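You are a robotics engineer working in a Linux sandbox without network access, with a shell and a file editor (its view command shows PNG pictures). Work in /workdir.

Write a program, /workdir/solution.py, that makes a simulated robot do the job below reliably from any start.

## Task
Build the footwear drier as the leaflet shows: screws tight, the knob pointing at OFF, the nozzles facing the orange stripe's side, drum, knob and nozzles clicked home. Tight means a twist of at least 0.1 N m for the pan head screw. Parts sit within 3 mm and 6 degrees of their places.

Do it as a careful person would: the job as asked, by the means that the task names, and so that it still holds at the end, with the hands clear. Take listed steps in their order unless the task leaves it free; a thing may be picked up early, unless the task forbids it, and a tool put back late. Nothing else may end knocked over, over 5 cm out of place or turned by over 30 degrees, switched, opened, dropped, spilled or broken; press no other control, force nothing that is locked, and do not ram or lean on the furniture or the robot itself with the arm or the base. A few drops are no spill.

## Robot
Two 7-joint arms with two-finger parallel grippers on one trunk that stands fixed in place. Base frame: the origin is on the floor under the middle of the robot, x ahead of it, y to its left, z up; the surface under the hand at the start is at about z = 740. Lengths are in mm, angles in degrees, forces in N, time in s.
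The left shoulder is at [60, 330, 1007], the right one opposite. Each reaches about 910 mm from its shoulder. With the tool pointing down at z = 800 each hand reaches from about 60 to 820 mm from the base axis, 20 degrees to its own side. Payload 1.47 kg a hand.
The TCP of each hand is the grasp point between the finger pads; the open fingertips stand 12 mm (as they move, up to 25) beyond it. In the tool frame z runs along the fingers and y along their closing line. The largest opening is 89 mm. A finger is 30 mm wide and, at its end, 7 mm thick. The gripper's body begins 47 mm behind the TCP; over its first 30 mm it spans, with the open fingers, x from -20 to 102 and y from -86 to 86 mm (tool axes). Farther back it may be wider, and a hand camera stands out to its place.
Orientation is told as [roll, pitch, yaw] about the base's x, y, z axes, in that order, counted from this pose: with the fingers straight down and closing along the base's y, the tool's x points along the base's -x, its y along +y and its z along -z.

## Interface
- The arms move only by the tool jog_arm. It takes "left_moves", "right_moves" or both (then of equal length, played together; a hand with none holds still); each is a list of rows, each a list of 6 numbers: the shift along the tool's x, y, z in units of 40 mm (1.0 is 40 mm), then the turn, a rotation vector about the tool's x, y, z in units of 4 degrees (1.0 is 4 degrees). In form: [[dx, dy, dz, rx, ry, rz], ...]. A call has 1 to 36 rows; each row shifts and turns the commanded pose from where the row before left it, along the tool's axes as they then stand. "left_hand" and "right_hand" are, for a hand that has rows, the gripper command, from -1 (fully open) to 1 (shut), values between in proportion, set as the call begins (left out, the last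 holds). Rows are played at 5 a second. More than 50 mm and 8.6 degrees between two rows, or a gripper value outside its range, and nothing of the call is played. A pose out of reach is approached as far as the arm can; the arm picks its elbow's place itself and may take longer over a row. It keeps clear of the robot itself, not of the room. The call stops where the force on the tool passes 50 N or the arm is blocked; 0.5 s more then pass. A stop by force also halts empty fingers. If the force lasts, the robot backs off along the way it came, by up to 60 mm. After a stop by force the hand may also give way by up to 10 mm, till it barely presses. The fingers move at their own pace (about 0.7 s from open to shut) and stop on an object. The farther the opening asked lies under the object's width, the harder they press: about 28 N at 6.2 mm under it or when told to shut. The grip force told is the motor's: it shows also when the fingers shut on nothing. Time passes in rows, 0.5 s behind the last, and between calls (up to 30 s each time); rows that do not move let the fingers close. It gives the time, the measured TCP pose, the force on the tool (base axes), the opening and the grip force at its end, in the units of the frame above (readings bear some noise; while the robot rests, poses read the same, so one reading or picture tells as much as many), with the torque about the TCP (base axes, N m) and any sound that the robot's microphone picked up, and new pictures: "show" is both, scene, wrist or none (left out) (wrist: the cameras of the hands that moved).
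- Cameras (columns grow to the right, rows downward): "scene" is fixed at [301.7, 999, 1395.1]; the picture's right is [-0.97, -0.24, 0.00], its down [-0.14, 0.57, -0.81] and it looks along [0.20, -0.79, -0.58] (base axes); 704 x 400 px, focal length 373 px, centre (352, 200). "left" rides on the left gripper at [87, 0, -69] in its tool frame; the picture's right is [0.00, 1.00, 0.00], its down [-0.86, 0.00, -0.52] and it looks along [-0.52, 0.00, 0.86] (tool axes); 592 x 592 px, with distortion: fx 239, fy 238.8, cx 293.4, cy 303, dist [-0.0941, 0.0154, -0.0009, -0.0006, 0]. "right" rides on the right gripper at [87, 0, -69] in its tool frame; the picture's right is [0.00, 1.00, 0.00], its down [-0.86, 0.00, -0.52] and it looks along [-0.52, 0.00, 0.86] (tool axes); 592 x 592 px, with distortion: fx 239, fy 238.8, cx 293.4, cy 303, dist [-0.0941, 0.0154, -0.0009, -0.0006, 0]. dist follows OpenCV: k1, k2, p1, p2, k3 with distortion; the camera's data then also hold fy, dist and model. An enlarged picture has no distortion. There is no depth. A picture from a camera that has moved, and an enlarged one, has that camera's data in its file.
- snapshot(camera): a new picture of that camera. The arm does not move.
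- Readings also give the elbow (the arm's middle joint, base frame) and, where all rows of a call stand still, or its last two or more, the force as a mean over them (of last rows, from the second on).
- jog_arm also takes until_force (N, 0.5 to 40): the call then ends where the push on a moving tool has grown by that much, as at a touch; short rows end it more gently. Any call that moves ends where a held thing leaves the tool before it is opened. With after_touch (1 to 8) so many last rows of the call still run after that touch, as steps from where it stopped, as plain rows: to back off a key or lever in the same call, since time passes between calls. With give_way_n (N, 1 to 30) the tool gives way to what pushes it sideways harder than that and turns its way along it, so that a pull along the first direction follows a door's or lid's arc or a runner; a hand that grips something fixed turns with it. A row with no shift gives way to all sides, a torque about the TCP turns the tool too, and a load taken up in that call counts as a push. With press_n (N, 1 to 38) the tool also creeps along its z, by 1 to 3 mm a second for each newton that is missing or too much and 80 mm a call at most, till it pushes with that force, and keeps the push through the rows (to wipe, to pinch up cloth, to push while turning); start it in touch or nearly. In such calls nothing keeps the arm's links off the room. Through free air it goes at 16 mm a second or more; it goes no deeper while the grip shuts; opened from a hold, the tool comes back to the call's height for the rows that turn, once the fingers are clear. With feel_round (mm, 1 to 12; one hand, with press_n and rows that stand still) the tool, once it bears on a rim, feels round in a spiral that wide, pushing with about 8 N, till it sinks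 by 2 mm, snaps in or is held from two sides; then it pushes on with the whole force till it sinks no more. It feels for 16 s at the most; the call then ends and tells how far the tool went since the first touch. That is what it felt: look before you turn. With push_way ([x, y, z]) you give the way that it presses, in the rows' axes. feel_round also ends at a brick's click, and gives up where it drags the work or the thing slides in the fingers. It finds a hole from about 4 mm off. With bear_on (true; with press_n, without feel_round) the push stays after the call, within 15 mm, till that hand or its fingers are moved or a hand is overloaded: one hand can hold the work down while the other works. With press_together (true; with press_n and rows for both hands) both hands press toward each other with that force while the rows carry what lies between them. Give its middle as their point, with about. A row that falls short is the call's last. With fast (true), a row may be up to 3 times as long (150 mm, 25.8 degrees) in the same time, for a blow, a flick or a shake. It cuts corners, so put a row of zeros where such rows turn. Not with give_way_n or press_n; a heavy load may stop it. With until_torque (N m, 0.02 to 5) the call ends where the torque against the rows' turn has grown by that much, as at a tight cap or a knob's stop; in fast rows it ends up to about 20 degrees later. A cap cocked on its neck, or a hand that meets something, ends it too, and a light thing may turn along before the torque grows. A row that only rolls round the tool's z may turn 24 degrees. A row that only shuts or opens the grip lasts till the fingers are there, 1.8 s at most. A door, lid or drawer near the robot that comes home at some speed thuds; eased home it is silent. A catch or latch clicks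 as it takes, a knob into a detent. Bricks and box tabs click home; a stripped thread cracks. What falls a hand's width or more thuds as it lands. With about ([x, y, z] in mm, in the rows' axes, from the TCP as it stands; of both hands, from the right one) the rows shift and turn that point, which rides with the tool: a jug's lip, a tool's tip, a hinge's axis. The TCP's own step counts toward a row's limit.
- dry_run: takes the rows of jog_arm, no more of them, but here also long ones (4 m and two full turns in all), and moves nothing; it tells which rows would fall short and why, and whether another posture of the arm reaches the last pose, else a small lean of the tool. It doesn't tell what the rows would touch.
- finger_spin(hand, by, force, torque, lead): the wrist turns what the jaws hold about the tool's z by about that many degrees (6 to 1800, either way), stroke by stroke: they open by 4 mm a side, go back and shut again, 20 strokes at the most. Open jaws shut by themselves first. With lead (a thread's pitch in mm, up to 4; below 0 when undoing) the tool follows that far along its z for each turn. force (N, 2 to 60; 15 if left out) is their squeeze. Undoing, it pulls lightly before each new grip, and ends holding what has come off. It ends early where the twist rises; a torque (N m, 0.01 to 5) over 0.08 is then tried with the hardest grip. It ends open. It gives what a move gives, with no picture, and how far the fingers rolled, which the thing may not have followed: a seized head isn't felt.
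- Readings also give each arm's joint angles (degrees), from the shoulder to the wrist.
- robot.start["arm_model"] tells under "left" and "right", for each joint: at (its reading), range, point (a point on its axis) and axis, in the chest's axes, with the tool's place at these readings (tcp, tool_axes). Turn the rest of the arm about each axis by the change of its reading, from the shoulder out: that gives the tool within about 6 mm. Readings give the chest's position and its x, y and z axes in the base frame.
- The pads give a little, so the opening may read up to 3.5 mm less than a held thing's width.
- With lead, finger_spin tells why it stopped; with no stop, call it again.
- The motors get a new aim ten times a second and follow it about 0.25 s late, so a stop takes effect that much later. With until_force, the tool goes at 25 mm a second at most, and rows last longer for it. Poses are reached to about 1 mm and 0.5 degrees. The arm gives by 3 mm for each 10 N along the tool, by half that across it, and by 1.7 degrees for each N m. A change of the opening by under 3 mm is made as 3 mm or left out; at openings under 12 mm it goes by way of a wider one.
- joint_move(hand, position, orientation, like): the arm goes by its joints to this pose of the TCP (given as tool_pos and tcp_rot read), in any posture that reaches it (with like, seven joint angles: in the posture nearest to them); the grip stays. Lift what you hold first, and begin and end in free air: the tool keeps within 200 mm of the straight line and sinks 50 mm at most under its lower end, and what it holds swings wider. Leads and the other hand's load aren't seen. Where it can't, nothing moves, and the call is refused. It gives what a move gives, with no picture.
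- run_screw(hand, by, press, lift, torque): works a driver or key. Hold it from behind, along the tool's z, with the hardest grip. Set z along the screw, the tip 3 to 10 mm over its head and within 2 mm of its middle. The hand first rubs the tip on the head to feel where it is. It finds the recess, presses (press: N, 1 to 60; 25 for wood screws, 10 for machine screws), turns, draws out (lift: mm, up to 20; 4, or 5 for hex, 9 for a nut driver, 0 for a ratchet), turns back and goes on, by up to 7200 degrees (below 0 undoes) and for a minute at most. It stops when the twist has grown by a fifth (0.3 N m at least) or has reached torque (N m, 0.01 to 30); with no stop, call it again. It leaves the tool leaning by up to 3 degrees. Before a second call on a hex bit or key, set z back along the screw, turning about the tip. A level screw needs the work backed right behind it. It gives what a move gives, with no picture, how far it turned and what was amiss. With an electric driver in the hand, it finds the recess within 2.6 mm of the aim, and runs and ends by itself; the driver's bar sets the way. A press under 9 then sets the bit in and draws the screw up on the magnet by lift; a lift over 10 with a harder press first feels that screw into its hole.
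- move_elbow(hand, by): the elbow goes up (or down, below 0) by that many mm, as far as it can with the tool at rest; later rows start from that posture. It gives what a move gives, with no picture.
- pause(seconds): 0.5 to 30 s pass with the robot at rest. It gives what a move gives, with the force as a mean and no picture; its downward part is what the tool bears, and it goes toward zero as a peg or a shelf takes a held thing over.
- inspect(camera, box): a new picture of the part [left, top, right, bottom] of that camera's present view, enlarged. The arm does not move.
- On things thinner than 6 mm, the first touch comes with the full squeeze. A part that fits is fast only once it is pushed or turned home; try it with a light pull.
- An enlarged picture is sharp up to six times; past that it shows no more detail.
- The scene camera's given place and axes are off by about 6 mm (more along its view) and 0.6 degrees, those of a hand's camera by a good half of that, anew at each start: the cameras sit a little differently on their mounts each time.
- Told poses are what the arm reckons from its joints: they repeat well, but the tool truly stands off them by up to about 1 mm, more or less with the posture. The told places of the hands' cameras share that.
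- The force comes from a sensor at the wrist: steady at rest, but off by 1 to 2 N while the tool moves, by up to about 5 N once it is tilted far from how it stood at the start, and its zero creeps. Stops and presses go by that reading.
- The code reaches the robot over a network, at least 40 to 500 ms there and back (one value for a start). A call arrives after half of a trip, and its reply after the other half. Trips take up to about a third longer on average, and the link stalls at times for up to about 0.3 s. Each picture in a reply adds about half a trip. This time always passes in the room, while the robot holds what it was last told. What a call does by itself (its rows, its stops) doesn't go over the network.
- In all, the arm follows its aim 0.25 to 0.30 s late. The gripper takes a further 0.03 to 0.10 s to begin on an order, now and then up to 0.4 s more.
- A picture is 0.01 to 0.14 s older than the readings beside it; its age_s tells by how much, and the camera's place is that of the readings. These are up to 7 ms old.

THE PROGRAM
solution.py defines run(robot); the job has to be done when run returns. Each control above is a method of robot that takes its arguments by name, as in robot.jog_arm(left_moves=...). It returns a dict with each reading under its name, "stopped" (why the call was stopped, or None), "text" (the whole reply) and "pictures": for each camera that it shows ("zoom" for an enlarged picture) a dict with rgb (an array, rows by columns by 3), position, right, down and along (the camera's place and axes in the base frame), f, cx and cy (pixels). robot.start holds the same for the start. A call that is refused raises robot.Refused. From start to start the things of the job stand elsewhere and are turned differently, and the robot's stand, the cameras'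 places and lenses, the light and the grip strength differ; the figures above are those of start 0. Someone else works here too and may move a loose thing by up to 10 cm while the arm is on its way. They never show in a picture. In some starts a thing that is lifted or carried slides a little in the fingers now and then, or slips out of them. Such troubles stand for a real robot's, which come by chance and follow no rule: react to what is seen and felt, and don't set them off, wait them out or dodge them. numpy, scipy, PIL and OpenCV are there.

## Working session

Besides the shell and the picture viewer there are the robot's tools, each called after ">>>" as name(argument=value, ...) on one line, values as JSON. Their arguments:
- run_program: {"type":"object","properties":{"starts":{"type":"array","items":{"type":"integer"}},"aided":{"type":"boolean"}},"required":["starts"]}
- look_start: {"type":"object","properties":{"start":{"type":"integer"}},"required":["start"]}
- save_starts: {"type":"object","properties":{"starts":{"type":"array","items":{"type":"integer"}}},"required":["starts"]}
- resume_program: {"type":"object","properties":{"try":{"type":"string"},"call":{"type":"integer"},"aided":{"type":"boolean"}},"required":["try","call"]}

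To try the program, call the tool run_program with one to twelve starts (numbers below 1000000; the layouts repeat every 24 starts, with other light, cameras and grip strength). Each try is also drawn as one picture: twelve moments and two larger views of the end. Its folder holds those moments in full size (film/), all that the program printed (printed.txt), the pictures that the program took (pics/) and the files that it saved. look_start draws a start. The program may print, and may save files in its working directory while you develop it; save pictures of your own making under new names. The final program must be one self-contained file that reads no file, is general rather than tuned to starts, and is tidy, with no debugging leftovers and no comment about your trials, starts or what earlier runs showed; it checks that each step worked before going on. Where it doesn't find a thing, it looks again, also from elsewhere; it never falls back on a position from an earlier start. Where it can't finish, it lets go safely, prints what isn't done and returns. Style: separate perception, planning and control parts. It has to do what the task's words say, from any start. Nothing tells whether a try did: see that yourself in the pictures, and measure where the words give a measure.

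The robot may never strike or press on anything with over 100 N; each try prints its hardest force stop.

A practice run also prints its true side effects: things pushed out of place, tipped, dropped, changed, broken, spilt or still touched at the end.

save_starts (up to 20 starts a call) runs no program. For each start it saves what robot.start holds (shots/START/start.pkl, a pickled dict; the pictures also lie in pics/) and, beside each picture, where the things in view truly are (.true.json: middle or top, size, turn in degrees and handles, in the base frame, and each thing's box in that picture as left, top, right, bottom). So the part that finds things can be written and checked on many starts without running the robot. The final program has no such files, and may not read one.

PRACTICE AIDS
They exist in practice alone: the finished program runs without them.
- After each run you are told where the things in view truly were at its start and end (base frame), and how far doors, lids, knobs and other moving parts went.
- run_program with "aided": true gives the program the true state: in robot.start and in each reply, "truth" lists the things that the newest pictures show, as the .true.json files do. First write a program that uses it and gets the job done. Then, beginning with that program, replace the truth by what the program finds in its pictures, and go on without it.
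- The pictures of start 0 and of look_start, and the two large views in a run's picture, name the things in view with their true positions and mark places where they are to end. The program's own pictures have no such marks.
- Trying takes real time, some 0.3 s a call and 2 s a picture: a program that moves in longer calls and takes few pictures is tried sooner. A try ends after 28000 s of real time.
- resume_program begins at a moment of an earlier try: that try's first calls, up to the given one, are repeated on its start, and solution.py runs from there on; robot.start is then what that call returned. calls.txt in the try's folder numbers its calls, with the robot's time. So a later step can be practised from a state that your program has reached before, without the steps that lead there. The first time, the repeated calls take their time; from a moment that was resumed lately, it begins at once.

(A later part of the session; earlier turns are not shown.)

```bash
cd /workdir; ls; ls dev dev/src; wc -l dev/src/*; cat dev/build.sh; cat dev/hook.py; cat dev/replay.py
```

```text
__pycache__
data
dev
pics
runs
shots
solution.py
start0
dev:
ba.py
base.py
build.sh
c.sh
cal0.npy
edit.py
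exp.py
fk.py
hook.py
lg.sh
load.py
m.py
meas.py
mkexp.sh
mont.py
mountL.npy
mountR.npy
old
over.sh
pm.py
rect.py
replay.py
show.sh
src
src_031

dev/src:
10_geometry.py
20_models.py
25_kinds.py
30_fit.py
35_search.py
40_world.py
50_planning.py
60_control.py
65_skills.py
70_job.py
   292 dev/src/10_geometry.py
   165 dev/src/20_models.py
   129 dev/src/25_kinds.py
   225 dev/src/30_fit.py
   376 dev/src/35_search.py
   232 dev/src/40_world.py
   449 dev/src/50_planning.py
   153 dev/src/60_control.py
   508 dev/src/65_skills.py
   214 dev/src/70_job.py
  2743 total
#!/bin/bash
# build.sh [extra files]: concatenates the sources (and development hooks) into solution.py
cd /workdir; cat dev/src/*.py "$@" > solution.py; python3 -m py_compile solution.py && wc -l solution.py


# ---------------- development hook: logging, records for replay, saved states ----------------
import os, re, pickle, time, resource, traceback
_LOG = open('log.txt', 'w', buffering=1); _S = dict(t=0, n=0, truth=[], job=None, views=[])
def r1(x, n=1): return np.round(np.asarray(x, float), n).tolist()
def log(*a): print('%6.1f #%d' % (_S['t'], _S['n']), *a, file=_LOG)
_NAMES = {'drier case': CASE, 'socket plate': PLATE, 'blower motor': MOTOR, 'blower drum': DRUM, 'heater block': HEATER, 'air filter': FILTER, 'clockwork timer': TIMER, 'scent pod': POD, 'timer knob': KNOB, 'long pipe': LONG_PIPE, 'short pipe': SHORT_PIPE, 'pan head screw': SCREW, 'air nozzle': NOZZLE}
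def err(thing):
    c = [t for t in _S['truth'] if _NAMES.get(t['name']) is thing.kind]
    if not c or thing.local is None: return ''
    t = min(c, key=lambda t: norm(t['centre'] - thing.centre))
    return 'ERR%s tilt %d/%s' % (r1(thing.centre - t['centre']), angle_between(thing.pose[:3, 2], Z), t.get('tilt', 0)) + (' yaw%+d' % wrap(heading(thing.pose[:3, 0]) - t['yaw']) if len(thing.kind.spins) == 1 else '')
_CALLS = open('calls.log', 'w', buffering=1); _SEEN = set()
def _strays(truth):
    w = _S['job'].world
    for t in truth:
        c = [x for x in w.things if x.kind is _NAMES.get(t['name']) and x.local is not None]
        if c and len(c) == len(w.all_of(c[0].kind)):
            x = min(c, key=lambda x: norm(x.centre - t['centre'])); key = (t['name'], *np.round(np.array(t['centre']) / 10))
            if norm(x.centre - t['centre']) > 7 and key not in _SEEN: _SEEN.add(key); log('STRAY', t['name'], 'is', r1(t['centre'], 0), 'tilt', t.get('tilt'), 'yaw', t['yaw'], 'believed', r1(x.centre, 0), 'held' if isinstance(x.base, Arm) else 'seated' if x.base else 'loose')
_call0 = Arm._call
def _call(self, name, **k):
    if _S['t'] > 4200: log('TIME CAP'); raise KeyboardInterrupt
    try: r = _call0(self, name, **k)
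    except Trouble as t: log('REFUSED', t); raise
    _S['n'] += 1; _S['t'] = r.get('time_s', _S['t'])
    if r.get('truth'): _S['truth'] = r['truth'] + (_S['truth'] if name == 'inspect' else [])
    if name == 'snapshot': _strays(r.get('truth') or [])
    if name not in ('snapshot', 'inspect'):
        print(_S['n'], _S['t'], name, self.side[0], {a: len(b) if a.endswith('moves') else b for a, b in k.items()}, *(r.get(self.side + '_' + a) for a in ('tool_pos', 'tcp_rot', 'wrist_force', 'opening', 'joint angles', 'elbow')), r.get('stopped'), r.get('heard'), [l for l in r.get('text', '').splitlines() if not re.match(r'[a-z_ ]+: ', l)], file=_CALLS)
    o = {a: b for a, b in k.items() if a in ('until_force', 'press_n', 'by')}; s = self.side
    if 'pictures' in r and name in ('snapshot', 'inspect'): return r
    if o or r.get('stopped') or r.get('heard'):
        log('   .', s[0], name[:4], *('%s=%.3g' % (a[:5], b) for a, b in o.items()), r[s + '_tool_pos'], 'F', r[s + '_wrist_force'], 'o', r[s + '_opening'], 'TOUCH' if 'as much as was asked' in (r.get('stopped') or '') else (r.get('stopped') or '')[:90], r.get('heard') or '', r.get('turned') or '')
    return r
Arm._call = _call
def _wrap(cls, name, before=None, after=None):
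    f = getattr(cls, name)
    def g(*a, **k):
        t = time.process_time(); pre = before(*a, **k) if before else None
        r = f(*a, **k)
        if after: log(after(r, pre, *a, **k), '[%.0fs]' % (time.process_time() - t) if time.process_time() - t > 3 else '')
        return r
    setattr(cls, name, g)
def desc(m):
    if not m: return 'NONE'
    a, b = m.start @ m.grip, m.goal @ m.grip; P = Posture(m.arm.shoulder, np.array([a, b]))
    return '%s %s c%.1f w%d lean %d/%d tw %d/%d %s->%s %s' % (m.thing.kind.name, m.arm.side[0], m.cost, m.width, angle_between(a[:3, 2], -Z), angle_between(b[:3, 2], -Z), *P.twist, r1(a[:3, 3], 0), r1(b[:3, 3], 0), 'FINAL' if m.final else '')
_fit0 = fit; _FITS = []
def fit(*a, **k):
    r = _fit0(*a, **k); _FITS.append(round(r[1], 2)); return r
def dump(tag, world, thing, views):
    """everything needed to repeat a fit offline"""
    def v(x):
        x = copy.copy(x); d = dict(x.__dict__, rgb=cv2.imencode('.png', x.rgb)[1], screens=[(b.pose, next(o for o in range(100) if hand_shape(o) is b.shape)) for b in x.screens])
        if x.labels is not None: d['labels'] = cv2.imencode('.png', x.labels)[1]
        return d
    os.makedirs('d', exist_ok=True)
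    pickle.dump(dict(state=state(_S['job']), index=thing and world.things.index(thing), views=[v(x) for x in views], truth=_S['truth']), open('d/%04d_%s.pkl' % (_S['n'], tag), 'wb'))
def state(job):
    w, arms = job.world, job.hands.arms; ref = lambda b: None if b is None else ('a', arms.index(b)) if b in arms else ('t', w.things.index(b))
    seats = [s for _, _, ss in job.steps for s in ss if s]
    return dict(edges=w.edges, things=[(t.local, ref(t.base), t.found, dict(fast=t.fast)) for t in w.things], seats=[(ref(s.thing), s.sunk) for s in seats], shunned=job.hands.shunned,
                arms=[{k: ref(x) if k == 'load' else x for k, x in a.__dict__.items() if k != 'robot'} for a in arms], n=_S['n'], step=_S.get('step'))
def restore(job, st):
    w, arms = job.world, job.hands.arms; de = lambda r: None if r is None else (arms if r[0] == 'a' else w.things)[r[1]]
    w.edges = st['edges']; job.hands.shunned[:] = st['shunned']
    for t, (l, b, f, m) in zip(w.things, st['things']): t.local, t.base, t.found, t.fast = l, de(b), f, m['fast']
    for s, (t, c) in zip([s for _, _, ss in job.steps for s in ss if s], st['seats']): s.thing, s.sunk = de(t), c
    for a, d in zip(arms, st['arms']): a.__dict__.update(d); a.load = de(d['load'])
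def _pre(tag):
    def pre(w, thing, views): dump(tag, w, thing, views); _FITS.clear(); return thing.pose.copy()
    return pre
def _delta(pre, t): return r1(np.r_[t.centre - carry(pre, t.shape.centre), twist_of(inv(pre) @ t.kind.turned_like(t.pose, pre))[3:]])
_wrap(World, 'locate', _pre('locate'), lambda r, pre, w, t, v: '  locate %s %.2f at %s d%s %s' % (t.kind.name, r, r1(t.heart, 0), _delta(pre, t), err(t)))
_wrap(World, 'refit_held', _pre('held'), lambda r, pre, w, t, v: '  held %s %s d%s %s' % (t.kind.name, _FITS, _delta(pre, t), err(t)))
_wrap(World, 'measure', _pre('measure'), lambda r, pre, w, t, v: '  measure %s %s d%s %s' % (t.kind.name, _FITS, _delta(pre, t), err(t)))
_wrap(World, 'refit', lambda w, t, v: t.pose.copy(), lambda r, pre, w, t, v: '    refit %s %s %s d%s %s' % (t.kind.name, r, _FITS[-1], _delta(pre, t), err(t)))
_wrap(World, 'discover', lambda w, v, k: len(k) > 4 and dump('survey', w, None, v), lambda r, pre, w, v, k: 'discover; missing %s' % [t.kind.name for t in w.missing()] if len(k) > 4 else '')
_wrap(Hands, 'grasp', lambda h, m: log('GRASP', desc(m)), lambda r, pre, h, m: '  grasped %s o %.1f' % (r, m.arm.opening))
_wrap(Hands, 'insert', lambda h, a, s, g: log(' insert: tool z at place %.1f entry %.1f loose %.1f idle %.1f' % ((g @ inv(a.load.local))[2, 3] - s.lowest, s.entry, s.loose, a.idle_force)))
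_wrap(Hands, 'click', lambda h, s: log(' click', s.kind.name))
_wrap(Hands, 'drag', lambda h, a, p: log(' drag', r1(p[0][:2, 3], 0), r1(p[-1][:2, 3], 0), round(gap(p[0], p[-1])[1])))
_wrap(Hands, 'check', lambda h, t, s: log('CHECK', t.kind.name))
_wrap(Hands, 'drive', None, lambda r, pre, h, m, s: '  driven fast %s sunk %.1f' % (s.thing.fast, s.sunk))
_wrap(Hands, 'examine', lambda h, t: log('EXAMINE', t.kind.name, r1(t.heart, 0)))
_wrap(Hands, 'survey', lambda h, *a: log('SURVEY', a))
_wrap(Hands, 'nudge', lambda h, s: log('NUDGE', s.thing.kind.name, s.arm.side[0], 'c%.1f' % s.cost, r1(s.thing.heart, 0), r1(s.start[:3, 3], 0), r1(s.end[:3, 3], 0)))
_wrap(World, 'review', lambda w, v: dump('review', w, None, v), lambda r, pre, w, v: 'REVIEW; missing %s' % [t.kind.name for t in w.missing()])
_wrap(Arm, 'unwind', lambda h, *a: log('UNWIND'))
_wrap(Planner, 'toward', None, lambda r, pre, p, *a: ' plan ' + ('ok' if r else 'NONE ' + p.kind.name))
_t0 = Trouble.__init__
def _trouble(self, *a): Exception.__init__(self, *a); log('TROUBLE', *a); dump('trouble', _S['job'].world, None, [])
Trouble.__init__ = _trouble
_do0 = Job.do
def _do(self, step, seat):
    index = [(s, x) for _, s, xs in self.steps for x in xs].index((step, seat)); _S['step'] = index
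    if index > _S.get('stop', 99): raise KeyboardInterrupt
    if index > _S.get('far', -1):
        _S['far'] = index
        log('STEP', index, step.__name__, seat.kind.name if seat else '', 'cpu %.0f rss %d' % (time.process_time(), resource.getrusage(0).ru_maxrss / 1000))
        dump('step%d' % index, self.world, None, [])
    return _do0(step, seat)
Job.do = _do
def run(robot):
    resumed = 'arm_model' not in robot.start
    if resumed:
        st = pickle.load(open(open('/workdir/dev/resume.txt').read().strip(), 'rb'))['state']
        s0 = pickle.load(open('/workdir/shots/0/start.pkl', 'rb')); robot.start = {**s0, **{k: v for k, v in robot.start.items() if k != 'pictures'}}
    job = _S['job'] = Job(robot)
    if os.path.exists('/workdir/dev/stop.txt'): _S['stop'] = int(open('/workdir/dev/stop.txt').read())
    if resumed: restore(job, st); _S['far'], _S['n'] = st['step'] - 1, st['n']
    try: job.run()
    except KeyboardInterrupt: pass
    except Exception: log('CRASH', traceback.format_exc()); raise
    log('END cpu %.0f rss %d' % (time.process_time(), resource.getrusage(0).ru_maxrss / 1000))
"""exec(open('/workdir/dev/replay.py').read()); W,thing,views,truth,arms = replay('028_start0',601)"""
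import sys; sys.path.insert(0,'/workdir/dev')
from load import *
load(globals(),'70')
_NAMES = {'drier case': CASE, 'socket plate': PLATE, 'blower motor': MOTOR, 'blower drum': DRUM, 'heater block': HEATER, 'air filter': FILTER, 'clockwork timer': TIMER, 'scent pod': POD, 'timer knob': KNOB, 'long pipe': LONG_PIPE, 'short pipe': SHORT_PIPE, 'pan head screw': SCREW, 'air nozzle': NOZZLE}
def dumps(run,tag=''): return sorted(glob.glob('/workdir/runs/%s/d/*_%s*.pkl'%(run,tag)))
def replay(run,n=None,tag=''):
    f=run if n is None else glob.glob('/workdir/runs/%s/d/%04d_%s*.pkl'%(run,n,tag))[0]
    d=pickle.load(open(f,'rb')); st=d['state']; W=World(); W.edges=st['edges']
    arms=[Arm.__new__(Arm) for _ in st['arms']]; de=lambda r: None if r is None else (arms if r[0]=='a' else W.things)[r[1]]
    for t,(l,b,fo,*more) in zip(W.things,st['things']):
        t.local,t.base,t.found=l,de(b),fo
        if more: t.__dict__.update(more[0])
    for a,x in zip(arms,st['arms']): a.__dict__.update(x); a.load=de(x['load'])
    views=[]
    for x in d['views']:
        v=View.__new__(View); v.__dict__.update(x); v.rgb=cv2.imdecode(x['rgb'],1); v.screens=[Body(hand_shape(o),p) for p,o in x['screens']]
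        if x['labels'] is not None: v.labels=cv2.imdecode(x['labels'],0)
        views.append(v)
    W.st=st
    J=Job.__new__(Job); H=Hands.__new__(Hands); H.holster=Seat(DRIVER, W.one(JIG), shift(*HOLSTER, 11.5), entry=73); H.arms=arms; H.world=W; H.shunned=st['shunned']
    g=globals(); w0,h0=g['World'],g['Hands']; g['World']=lambda: W; g['Hands']=lambda *a: H
    try: J.__init__(None)
    finally: g['World'],g['Hands']=w0,h0
    for s,(t,c) in zip([s for _,_,ss in J.steps for s in ss if s],st['seats']): s.thing,s.sunk=de(t),c
    W.job=J
    return W,None if d['index'] is None else W.things[d['index']],views,d['truth'],arms
def err(thing,truth):
    c=[t for t in truth if _NAMES.get(t['name']) is thing.kind]
    if not c: return None
    t=min(c,key=lambda t: norm(t['centre']-thing.centre))
    return np.r_[thing.centre-t['centre'],wrap(heading(thing.pose[:3,0])-t['yaw']) if len(thing.kind.spins)==1 else 0,angle_between(thing.pose[:3,2],Z)-t.get('tilt',0)]
```

```bash
cd /workdir; cat dev/src/70_job*; cat dev/over.sh dev/show.sh dev/c.sh
```

```text
# ======================================================================================================
# JOB
# ======================================================================================================

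class Job:
    """The leaflet's steps. Each can be taken up again from wherever it was left."""

    TRIES = 8

    def __init__(self, robot):
        self.world = World()
        self.hands = Hands(robot, self.world)
        case = self.world.one(CASE)
        motor = Seat(MOTOR, case, shift(0, 12, FLOOR), entry=7.5)
        drum = Seat(DRUM, motor, shift(z=23), entry=9, loose=1)
        heaters = [Seat(HEATER, case, shift(x, 0, FLOOR), entry=14) for x in (-58, 58)]
        air_filter = Seat(FILTER, case, shift(0, 60, FLOOR), entry=14.5)
        timer = Seat(TIMER, case, shift(0, -48, FLOOR), entry=9)
        plate = Seat(PLATE, case, shift(z=LEDGE), entry=7)
        screws = [Seat(SCREW, plate, shift(*at, -10), entry=16, loose=6, let_go=12) for at in SCREW_HOLES]
        pod = Seat(POD, plate, shift(0, 45, 6), entry=9)
        knob = Seat(KNOB, timer, shift(z=LEDGE + 7.7 - FLOOR), entry=13, loose=0.9)
        pipes = [Seat(LONG_PIPE if at[1] > 0 else SHORT_PIPE, plate, shift(*at, 6), entry=24) for at in SOCKETS]
        nozzles = [Seat(NOZZLE, pipe, shift(z=pipe.kind.height - 14), entry=14, loose=4.8) for pipe in reversed(pipes)]
        self.steps = [
            ("find the parts", self.take_stock, [None]),
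            ("set the case within reach", self.bring_case_near, [None]),
            ("put the motor in its ring", self.install, [motor]),
            ("click the drum on the motor", self.snap_on, [drum]),
            ("put the heaters in", self.install, heaters),
            ("put the filter and the timer in", self.install, [air_filter, timer]),
            ("check the inside", self.check_inside, [None]),
            ("put the plate on", self.install, [plate]),
            ("put the screws in their holes", self.install, screws),
            ("tighten the screws", self.tighten, screws),
            ("put the screwdriver back", self.install, [self.hands.holster]),
            ("put the scent pod in", self.install, [pod]),
            ("click the knob on, pointing at OFF", self.snap_on, [knob]),
            ("put the pipes in", self.install, pipes),
            ("click the nozzles on, facing the stripe", self.snap_on, nozzles),
            ("check the drier", self.check_last, [None])]
        self.inner_seats = [motor, drum, *heaters, air_filter, timer]
        self.outer_seats = [plate, *screws, pod, knob, *pipes, *nozzles]
        self.world.seats = [*self.inner_seats, *self.outer_seats, self.hands.holster]

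    def run(self):
        """Goes through the steps. After trouble it looks what is amiss and starts over, passing what is still done."""
        troubles, at = collections.Counter(), None
        while True:
            try:
                if troubles:
                    self.recover(thorough=troubles[at] in (3, 6))
                for text, step, seats in self.steps:
                    for seat in seats:
                        at = text, seat
                        self.do(step, seat)
                print("The footwear drier is built.")
                break
            except Trouble as trouble:
                troubles[at] += 1
                if troubles[at] >= self.TRIES:
                    print(f"Stopped, as {trouble}. Not done: {'; '.join(self.left_to_do(at[0]))}.")
                    break
        self.stand_clear()

    @staticmethod
    def do(step, seat):
        return step() if seat is None else step(seat)

    def left_to_do(self, failed):
        """The step that has failed, and those whose parts are not in place or not fast."""
        return [text for text, step, seats in self.steps if text == failed or step == self.check_last or any(
            seat is not None and not (seat.is_filled and (seat.thing.fast or step == self.install)) for seat in seats)]

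    def recover(self, thorough):
        """Empties the hands and checks the work. After a bump, or if asked to, it checks the whole table."""
        hands, world = self.hands, self.world
        thorough |= hands.back_off()
        for arm in hands.arms:
            hands.free(arm)
        if thorough and world.edges is not None:
            world.review(hands.later_survey())
        if world.one(CASE).found:
            hands.check(world.one(CASE), self.outer_seats if self.is_closed() else self.inner_seats)
        if hands.holster.is_filled and world.one(JIG).found and self.is_closed():
            hands.check(world.one(JIG), [hands.holster])

    def is_closed(self):
        """Whether the plate lies on the case, well or badly."""
        return self.world.one(PLATE).found and self.world.one(PLATE).heart[2] > TABLE + 30

    def check_inside(self):
        if not self.is_closed():
            self.check(self.world.one(CASE), self.inner_seats)

    def check_last(self):
        self.check(self.world.one(JIG), [self.hands.holster])
        self.check(self.world.one(CASE), self.outer_seats)
        for seat in self.outer_seats:
            if seat.kind in (KNOB, NOZZLE):
                self.hands.straighten(seat)

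    def check(self, stand, seats):
        self.hands.check(stand, seats)
        for seat in seats:
            if not seat.is_filled:
                raise Trouble(f"the {seat.kind.name} has left its seat")

    def stand_clear(self):
        self.hands.back_off()
        for arm in self.hands.arms:
            for action in (self.hands.free, self.hands.free, self.hands.park):
                with contextlib.suppress(Trouble):
                    action(arm)

    def take_stock(self):
        if self.world.edges is None:
            self.hands.track_down(self.hands.first_survey())
        self.hands.find_missing()

    def carry_out(self, move, seat=None):
        if isinstance(move, Stroke):
            self.hands.nudge(move)
        elif self.hands.grasp(move):
            move.thing.fast = False
            self.hands.deliver(move, seat)

    def bring_case_near(self):
        """Draws the case to where the left hand can stand upright over all of it, after clearing the way."""
        hands, arm = self.hands, self.hands.arms[0]
        for _ in range(0 if self.is_closed() else 14):
            hands.find_missing()
            path, blockers = case_place(self.world, arm.shoulder)
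            if gap(path[0], path[-1])[0] < 1 and gap(path[0], path[-1])[1] < 1:
                return
            if blockers:
                keep_out = [Body(CASE.shape, pose) for pose in path]
                move = next(filter(None, (hands.planner(thing).aside(keep_out) for thing in blockers)), None)
            else:
                move = plan_drag(self.world, arm, path, hands.shunned)
            if move is None:
                return
            if blockers:
                self.carry_out(move)
            elif hands.grasp(move):
                hands.drag(arm, path)

    def install(self, seat):
        """Brings a part to its seat, by way of the table and after clearing the way where that is needed."""
        hands, last = self.hands, None
        for arm in () if seat.is_filled else hands.arms:
            hands.free(arm)
        for _ in range(12):
            if seat.is_filled:
                return
            hands.find_missing()
            strays, parts = self.world.strays(), [thing for thing in self.world.all_of(seat.kind) if thing.base is None]
            parts.sort(key=lambda part: (part not in strays, part is not last, part.pose[2, 2] < 0.9,
                                         norm(part.heart - seat.home[:3, 3])))
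            for part in parts:
                if seat.holds(part):
                    return seat.take(part)
            move = next(filter(None, self.moves_toward(seat, parts, strays)), None)
            if move is None:
                for part in parts:
                    hands.examine(part)
                raise Trouble(f"no way is found to bring the {seat.kind.name} to its seat")
            last = move.thing if move.thing in parts else last
            self.carry_out(move, seat)
        raise Trouble(f"the {seat.kind.name} has not come to its seat")

    def moves_toward(self, seat, parts, strays):
        """Plans for the next move, the most wanted first. What lies astray on the drier goes before all else."""
        hands, world = self.hands, self.world
        for stray in strays:
            planner = hands.planner(stray)
            yield planner.toward(seat.target, seat.rise) if stray in parts else planner.aside()
        for stray in strays:
            yield plan_stroke(world, stray, hands.arms, hands.shunned)
        for part in parts:
            yield hands.planner(part).toward(seat.target, seat.rise)
        for part in parts:
            yield plan_clearing(world, part, hands.arms, hands.shunned, seat.target, seat.rise)
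        for part in parts:
            yield plan_stroke(world, part, hands.arms, hands.shunned)

    def snap_on(self, seat):
        self.install(seat)
        if not seat.thing.fast:
            self.hands.click(seat)
        if seat.kind in (KNOB, NOZZLE):
            self.hands.straighten(seat)

    def tighten(self, seat):
        """Takes the screwdriver from behind, anew if it has swung in the fingers, and drives the screw home."""
        hands, driver = self.hands, self.world.one(DRIVER)
        for _ in range(5):
            if seat.thing.fast:
                return
            if driver.base not in hands.arms or angle_between(driver.local[:3, 2], -Z) > 1.5:
                self.install(hands.holster)
            over_head = seat.home @ shift(z=seat.loose + SCREW.height + 6)
            move = hands.planner(driver, grips=Grips([pointing_down((0, 0, 180))], [32], [0])).direct(over_head, 20)
            if move is None:
                raise Trouble("the screwdriver cannot be brought over the screw")
            if driver.base is move.arm or hands.grasp(move):
                hands.drive(move, seat)
        raise Trouble("the screw does not get tight")


def run(robot):
    Job(robot).run()
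#!/bin/bash
# over.sh RUNPREFIX: troubles and strays of each start
for d in /workdir/runs/$1_start*; do echo "== $(basename $d) $(tail -1 $d/log.txt | cut -c1-60) real $(( ($(stat -c %Y $d/log.txt) - $(stat -c %Y $d/solution.py)) / 60 ))min"; grep -E "TROUBLE|STRAY|CRASH|REFUSED|UNWIND|passed its limit" $d/log.txt | cut -c1-${W:-135} | head -${N:-7}; done
#!/bin/bash
# show.sh RUN from to : condensed log between two times
grep -vE "${X:-^\s*[0-9.]+ #[0-9]+ +\. |refit|plan ok|grasped True|insert:|measure}|^\s*[0-9.]+ #[0-9]+ *$" /workdir/runs/$1/log.txt | awk -v a=$2 -v b=$3 '$1>=a && $1<=b' | sed -E 's/\.0([],])/\1/g; s/, /,/g; s/ +/ /g' | cut -c1-${W:-130} | head -${N:-40}
#!/bin/bash
# c.sh RUN from to : condensed calls
awk -v a=$2 -v b=$3 '$1>=a && $1<=b' /workdir/runs/$1/calls.log | sed -E "s/'(left|right)_moves'/n/; s/(left|right)_hand/h/; s/'//g; s/, /,/g; s/(\.[0-9])[0-9]+/\1/g; s/None//g; s/\[\"(left|right) joints allow.*//; s/stopped in row/STOP/; s/jog_arm //; s/ +/ /g" | awk '{ if (ENVIRON["J"]!="1") sub(/\[[-0-9.]+,[-0-9.]+,[-0-9.]+,[-0-9.]+,[-0-9.]+,[-0-9.]+,[-0-9.]+\] \[[-0-9.,]+\]/,""); print }' | cut -c1-${W:-150}
```

```bash
cd /workdir; cat dev/src/40_world.py
```

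```text
def upright(pose):
    """The pose set level on the table."""
    return shift(*pose[:2, 3], TABLE) @ turn(Z, heading(pose[:3, 0]))


def away_from(places):
    """The region that leaves out these places."""
    return lambda points: np.all([norm((points - place)[:, :2], axis=1) > 15 for place in places], axis=0)


def dots_on_top(pod, views, others):
    """The scent pod's pose, turned end for end if a close view shows its ring of six dots at the other end."""
    verdicts = []
    for view, (height, side) in itertools.product(views, ((POD.height, 1), (0, -1))):
        rings = carry(pod.pose, lathe(*((radius, height) for radius in (7.5, 8.3, 9)), sides=48))
        sharpness = view.focal[0] / norm(view.eye - pod.heart) * side * unit(view.eye - rings[0]) @ pod.pose[:3, 2]
        if sharpness > 1.2 and view.sees(rings, others).mean() > 0.9:
            light = np.log(view.sample(view.rgb, rings).mean(1) + 8).reshape(3, -1)
            dotted = np.abs(np.fft.rfft(light)[:, 6]).max() / 48
            verdicts.append((sharpness, side * ((dotted > 0.12) * 1 - (dotted < 0.06))))
    return pod.pose @ about(POD.shape.centre, turn(X, 180 * (max(verdicts, default=(0, 0))[1] < 0)))


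class World:
    """What is known of the table top and of the things on it."""

    SURE, LEAST = 0.62, 0.48                    # merits: beyond doubt from afar, and the least to be believed close by
    FAINT = 0.38                                # with less support than this, a base is no longer in its place

    def __init__(self):
        self.things = [Thing(kind) for kind in INVENTORY]
        self.seats, self.edges = [], None

    def all_of(self, kind):
        return [thing for thing in self.things if thing.kind is kind]

    def one(self, kind):
        return self.all_of(kind)[0]

    def besides(self, *left_out):
        """The things that have been found, without the given ones and what rides on these."""
        return [thing for thing in self.things
                if thing.found and not any(thing.rides_on(other) for other in left_out)]

    def loose(self):
        """The parts that the robot may pick up."""
        return [thing for thing in self.besides()
                if thing.base is None and thing.kind.pinches and thing.kind not in (CASE, DRIVER)]

    def movable(self):
        """The things that stand free on the table, and are large enough to be missed from afar."""
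        return [thing for thing in self.besides() if thing.base is None and thing.kind not in (CASE, EASEL, RACK, SCREW)]

    def strays(self):
        """The loose parts that lie in or on the case."""
        back = inv(self.one(CASE).pose)
        return [thing for thing in self.loose() if (np.abs(carry(back, thing.skin())[:, :2]) < (108, 83)).all(1).any()]

    def missing(self):
        """The things that the job needs and whose places are not known."""
        return [thing for thing in self.things if not thing.found and thing.kind not in (EASEL, RACK)]

    def is_covered(self, thing):
        top = carry(thing.pose, thing.kind.height * Z)
        return any(other.hides(top + 400 * Z, top[None] - Z, 0)[0] for other in self.besides() if other is not thing)

    def lose(self, thing):
        """Notes that a thing has fallen, and is to be sought under where it was."""
        for rider in self.things:
            if rider.base is thing:
                self.lose(rider)
        thing.ride_on(None)
        thing.found = False
        thing.pose = shift(z=-Relief(self.besides(thing)).room(thing.skin()[None], Relief.CLOSE)[0][0]) @ thing.pose

    def inset(self, points):
        """How far points lie within the edge of the table."""
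        return -(points[..., :2] @ self.edges[:, :2].T + self.edges[:, 2]).max(-1)

    def outline_table(self, views):
        self.edges = ConvexHull(table_outline(views)).equations

    def blank_room(self, view):
        """Marks what the view shows beyond the table."""
        points = box(np.arange(250, 1300, 10), np.arange(-700, 1150, 10), (TABLE,))
        view.labels[covered(view, points[self.inset(points) > 0]) == 0] = COLOURS.index("beyond")

    def open_ground(self, points):
        """Which points lie over the table and not behind the leaflet."""
        open_ = self.inset(points) > 5
        if self.one(EASEL).found:
            local = carry(inv(self.one(EASEL).pose), points)
            open_ &= (local[:, 0] < 0) | (np.abs(local[:, 1]) > 215)
        return open_

    def search(self, thing, views, region=lambda points: True):
        return Search(thing.kind, views, self.besides(thing)).best(lambda points: self.open_ground(points) & region(points))

    def discover(self, views, kinds):
        """Takes in the missing things of these kinds that the views show beyond doubt. Screws are too small for that."""
        for thing in self.things:
            if not thing.found and thing.kind in kinds and thing.kind is not SCREW:
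                pose, merit = self.search(thing, views)
                if merit > (self.SURE if thing.kind.pinches else self.LEAST):
                    thing.pose, thing.found = pose, True

    def locate(self, thing, views):
        """Fits a loose thing anew in close views, and searches round about if it is not where it was thought to be."""
        if thing.kind is CASE and self.one(PLATE).base is thing:
            return self._locate_closed(thing, self.one(PLATE), views)
        pose, merit = self._sought(thing, views, self.besides(thing))
        thing.found = merit > self.LEAST
        if thing.found:
            self._settle(thing, pose, views)
        return merit

    def _settle(self, thing, pose, views):
        thing.pose = pose
        if thing.kind is POD:
            thing.pose = dots_on_top(thing, views, self.besides(thing))

    def _sought(self, thing, views, known):
        """The best pose for a thing and its merit. The searches grow wider for as long as that merit leaves doubt."""
        kind, former = thing.kind, thing.pose
        riders = [Body(other.shape, inv(former) @ other.pose) for other in self.besides()
                  if other is not thing and other.rides_on(thing)]
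        search = Search(kind, views, known, riders)

        def within(radius):
            return lambda points: (norm((points - thing.heart)[:, :2], axis=1) < radius) & (self.inset(points) > 0)

        def best_of(poses):
            return max((search.refine(guess, 2.0) for guess in poses), key=lambda result: result[1], default=(former, 0))

        seated = (seat.home @ shift(z=seat.loose) @ turn(Z, yaw) for seat in self.seats
                  if seat.kind is kind and seat.is_open for yaw in range(0, 360 if len(kind.spins) == 1 else 1, 15))
        searches = [(1 if kind.shape.radius < 25 else 0.7, lambda: search.best(within(15))),
                    (0.66, lambda: best_of(seated)), (0.62, lambda: search.best(within(150)))]
        if kind in (CASE, PLATE, JIG):
            searches.insert(0, (0.6, lambda: best_of(chase(kind.shape, search.labelled, former, kind is PLATE))))
        if kind not in (CASE, JIG):
            searches.append((0.62, lambda: FallenSearch(kind, views, known).best(within(150))))
        pose, merit = search.refine(former, 2.0)
        for enough, wider in searches:
            if merit < enough:
                other, better = wider()
                other = kind.turned_like(other, former)
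                if better > merit + (0.02 if gap(other, pose)[0] < 15 and gap(other, pose)[1] < 30 else 0.06):
                    pose, merit = other, better
        return pose, merit

    def _locate_closed(self, case, plate, views):
        """Finds the plate, and then whether the case has gone along with it or has stayed behind."""
        pose, merit = self._sought(plate, views, self.besides(case))
        if merit > self.LEAST:
            under = pose @ inv(plate.local)
            others = [*self.besides(case), Body(PLATE.shape, pose)]
            followed, stayed = (fit(Body(CASE.shape, upright(guess)), views, (2, 2, 0.5, 0.02, 0.02, 1), others)
                                for guess in (under, case.pose))
            if gap(followed[0], under)[0] < 6 and gap(followed[0], under)[1] < 3 and followed[1] > stayed[1] - 0.1:
                case.pose = followed[0]
            else:
                case.pose, plate.base, plate.pose = stayed[0], None, pose
        return merit

    def refit(self, thing, views):
        """Fits a thing anew, and first all that it stands on. Returns False if one of them is not in its place."""
        riders = [other for other in self.besides() if other.base is thing and other.kind not in LEANING]
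        others = [other for other in self.besides() if other is not thing and other not in riders]
        if thing.base is None:
            thing.pose = upright(thing.pose)
            pose, support = fit(thing, views, (2, 2, 0.5, 0.02, 0.02, 1), others, riders=riders, fewest=150)
        elif self.refit(thing.base, views):
            lean = 1.0 if thing.kind in LEANING else 0.02
            spin = 1.0 if len(thing.kind.spins) == 1 else 0.02
            pose, support = fit(thing, views, (0.4, 0.4, 0.3, lean, lean, spin), others, pivot=thing.pose[:3, 3],
                                riders=riders, fewest=40)
        else:
            return False
        if support > self.FAINT:
            thing.pose = pose
        return not 0 < support <= self.FAINT

    def refit_held(self, thing, views):
        """Fits a thing in the hand, where it may have slid down or swung. Returns whether it was seen."""
        hand, others = thing.base, self.besides(thing)
        line, skin = hand.pose[:3, 1], carry(thing.local, thing.shape.skin)
        pinched = skin[np.argsort(np.maximum(np.abs(skin[:, 0]) - 15, np.abs(skin[:, 2] - 6) - 19).clip(0)
                                  - 0.1 * np.abs(skin[:, 1]))[:10]]
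        pivot = carry(hand.pose, pinched.mean(0) * (1, 0, 1))

        def fitted(motion, way, leeway):
            side = unit(np.cross(line, way))
            body = Body(thing.shape, motion @ thing.pose)
            return fit(body, views, leeway, others, np.c_[side, line, np.cross(side, line)], pivot)

        pose, support = fitted(np.eye(4), thing.heart - views[0].eye, (1, 0.4, 0.2, 1, 1, 1))
        step = min(10, np.degrees(8 / thing.shape.radius))
        swings = [shift(z=-slide) @ about(pivot, turn(line, angle)) for slide in (0, 10) for angle in np.arange(-70, 71, step)]
        for enough, motions, leeway in ((1, [np.eye(4)], (1.5, 0.4, 5, 1, 6, 1)), (0.58, swings, (2.5, 0.4, 4, 1, step / 2, 1))):
            if support < enough:
                other, better = max((fitted(motion, -Z, leeway) for motion in motions), key=lambda result: result[1])
                if better > support + 0.06:
                    pose, support = other, better
        if support > self.LEAST:
            self._settle(thing, pose, views)
        return support > self.LEAST

    def measure(self, thing, views):
        """Fits a part that has been put in its seat, but may stand high or askew there. Returns whether it was seen."""
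        if not self.refit(thing.base, views):
            return False
        spin = 3.0 if len(thing.kind.spins) == 1 else 0.02
        pose, support = fit(thing, views, (0.5, 0.5, 2.5, 1.5, 1.5, spin), self.besides(thing), pivot=thing.pose[:3, 3])
        if support > self.LEAST:
            self._settle(thing, pose, views)
        return support > self.LEAST

    def notice_gone(self, view):
        """Gives up the things in whose places the view shows the bare table."""
        for thing in self.movable():
            skin = thing.skin()[:60]
            if view.frames(skin, 40).all() and norm(thing.heart - view.eye) < 450:
                thing.found = is_one_of(view.sample(view.labels, skin), ["table"]).mean() < 0.6

    def review(self, views):
        """Gives up the things that views of the whole table do not show in their places."""
        for thing in self.movable():
            pose, merit = Search(thing.kind, views, self.besides(thing)).refine(thing.pose, 2.0)
            thing.found = merit > self.LEAST and gap(pose, thing.pose)[0] < 6
```

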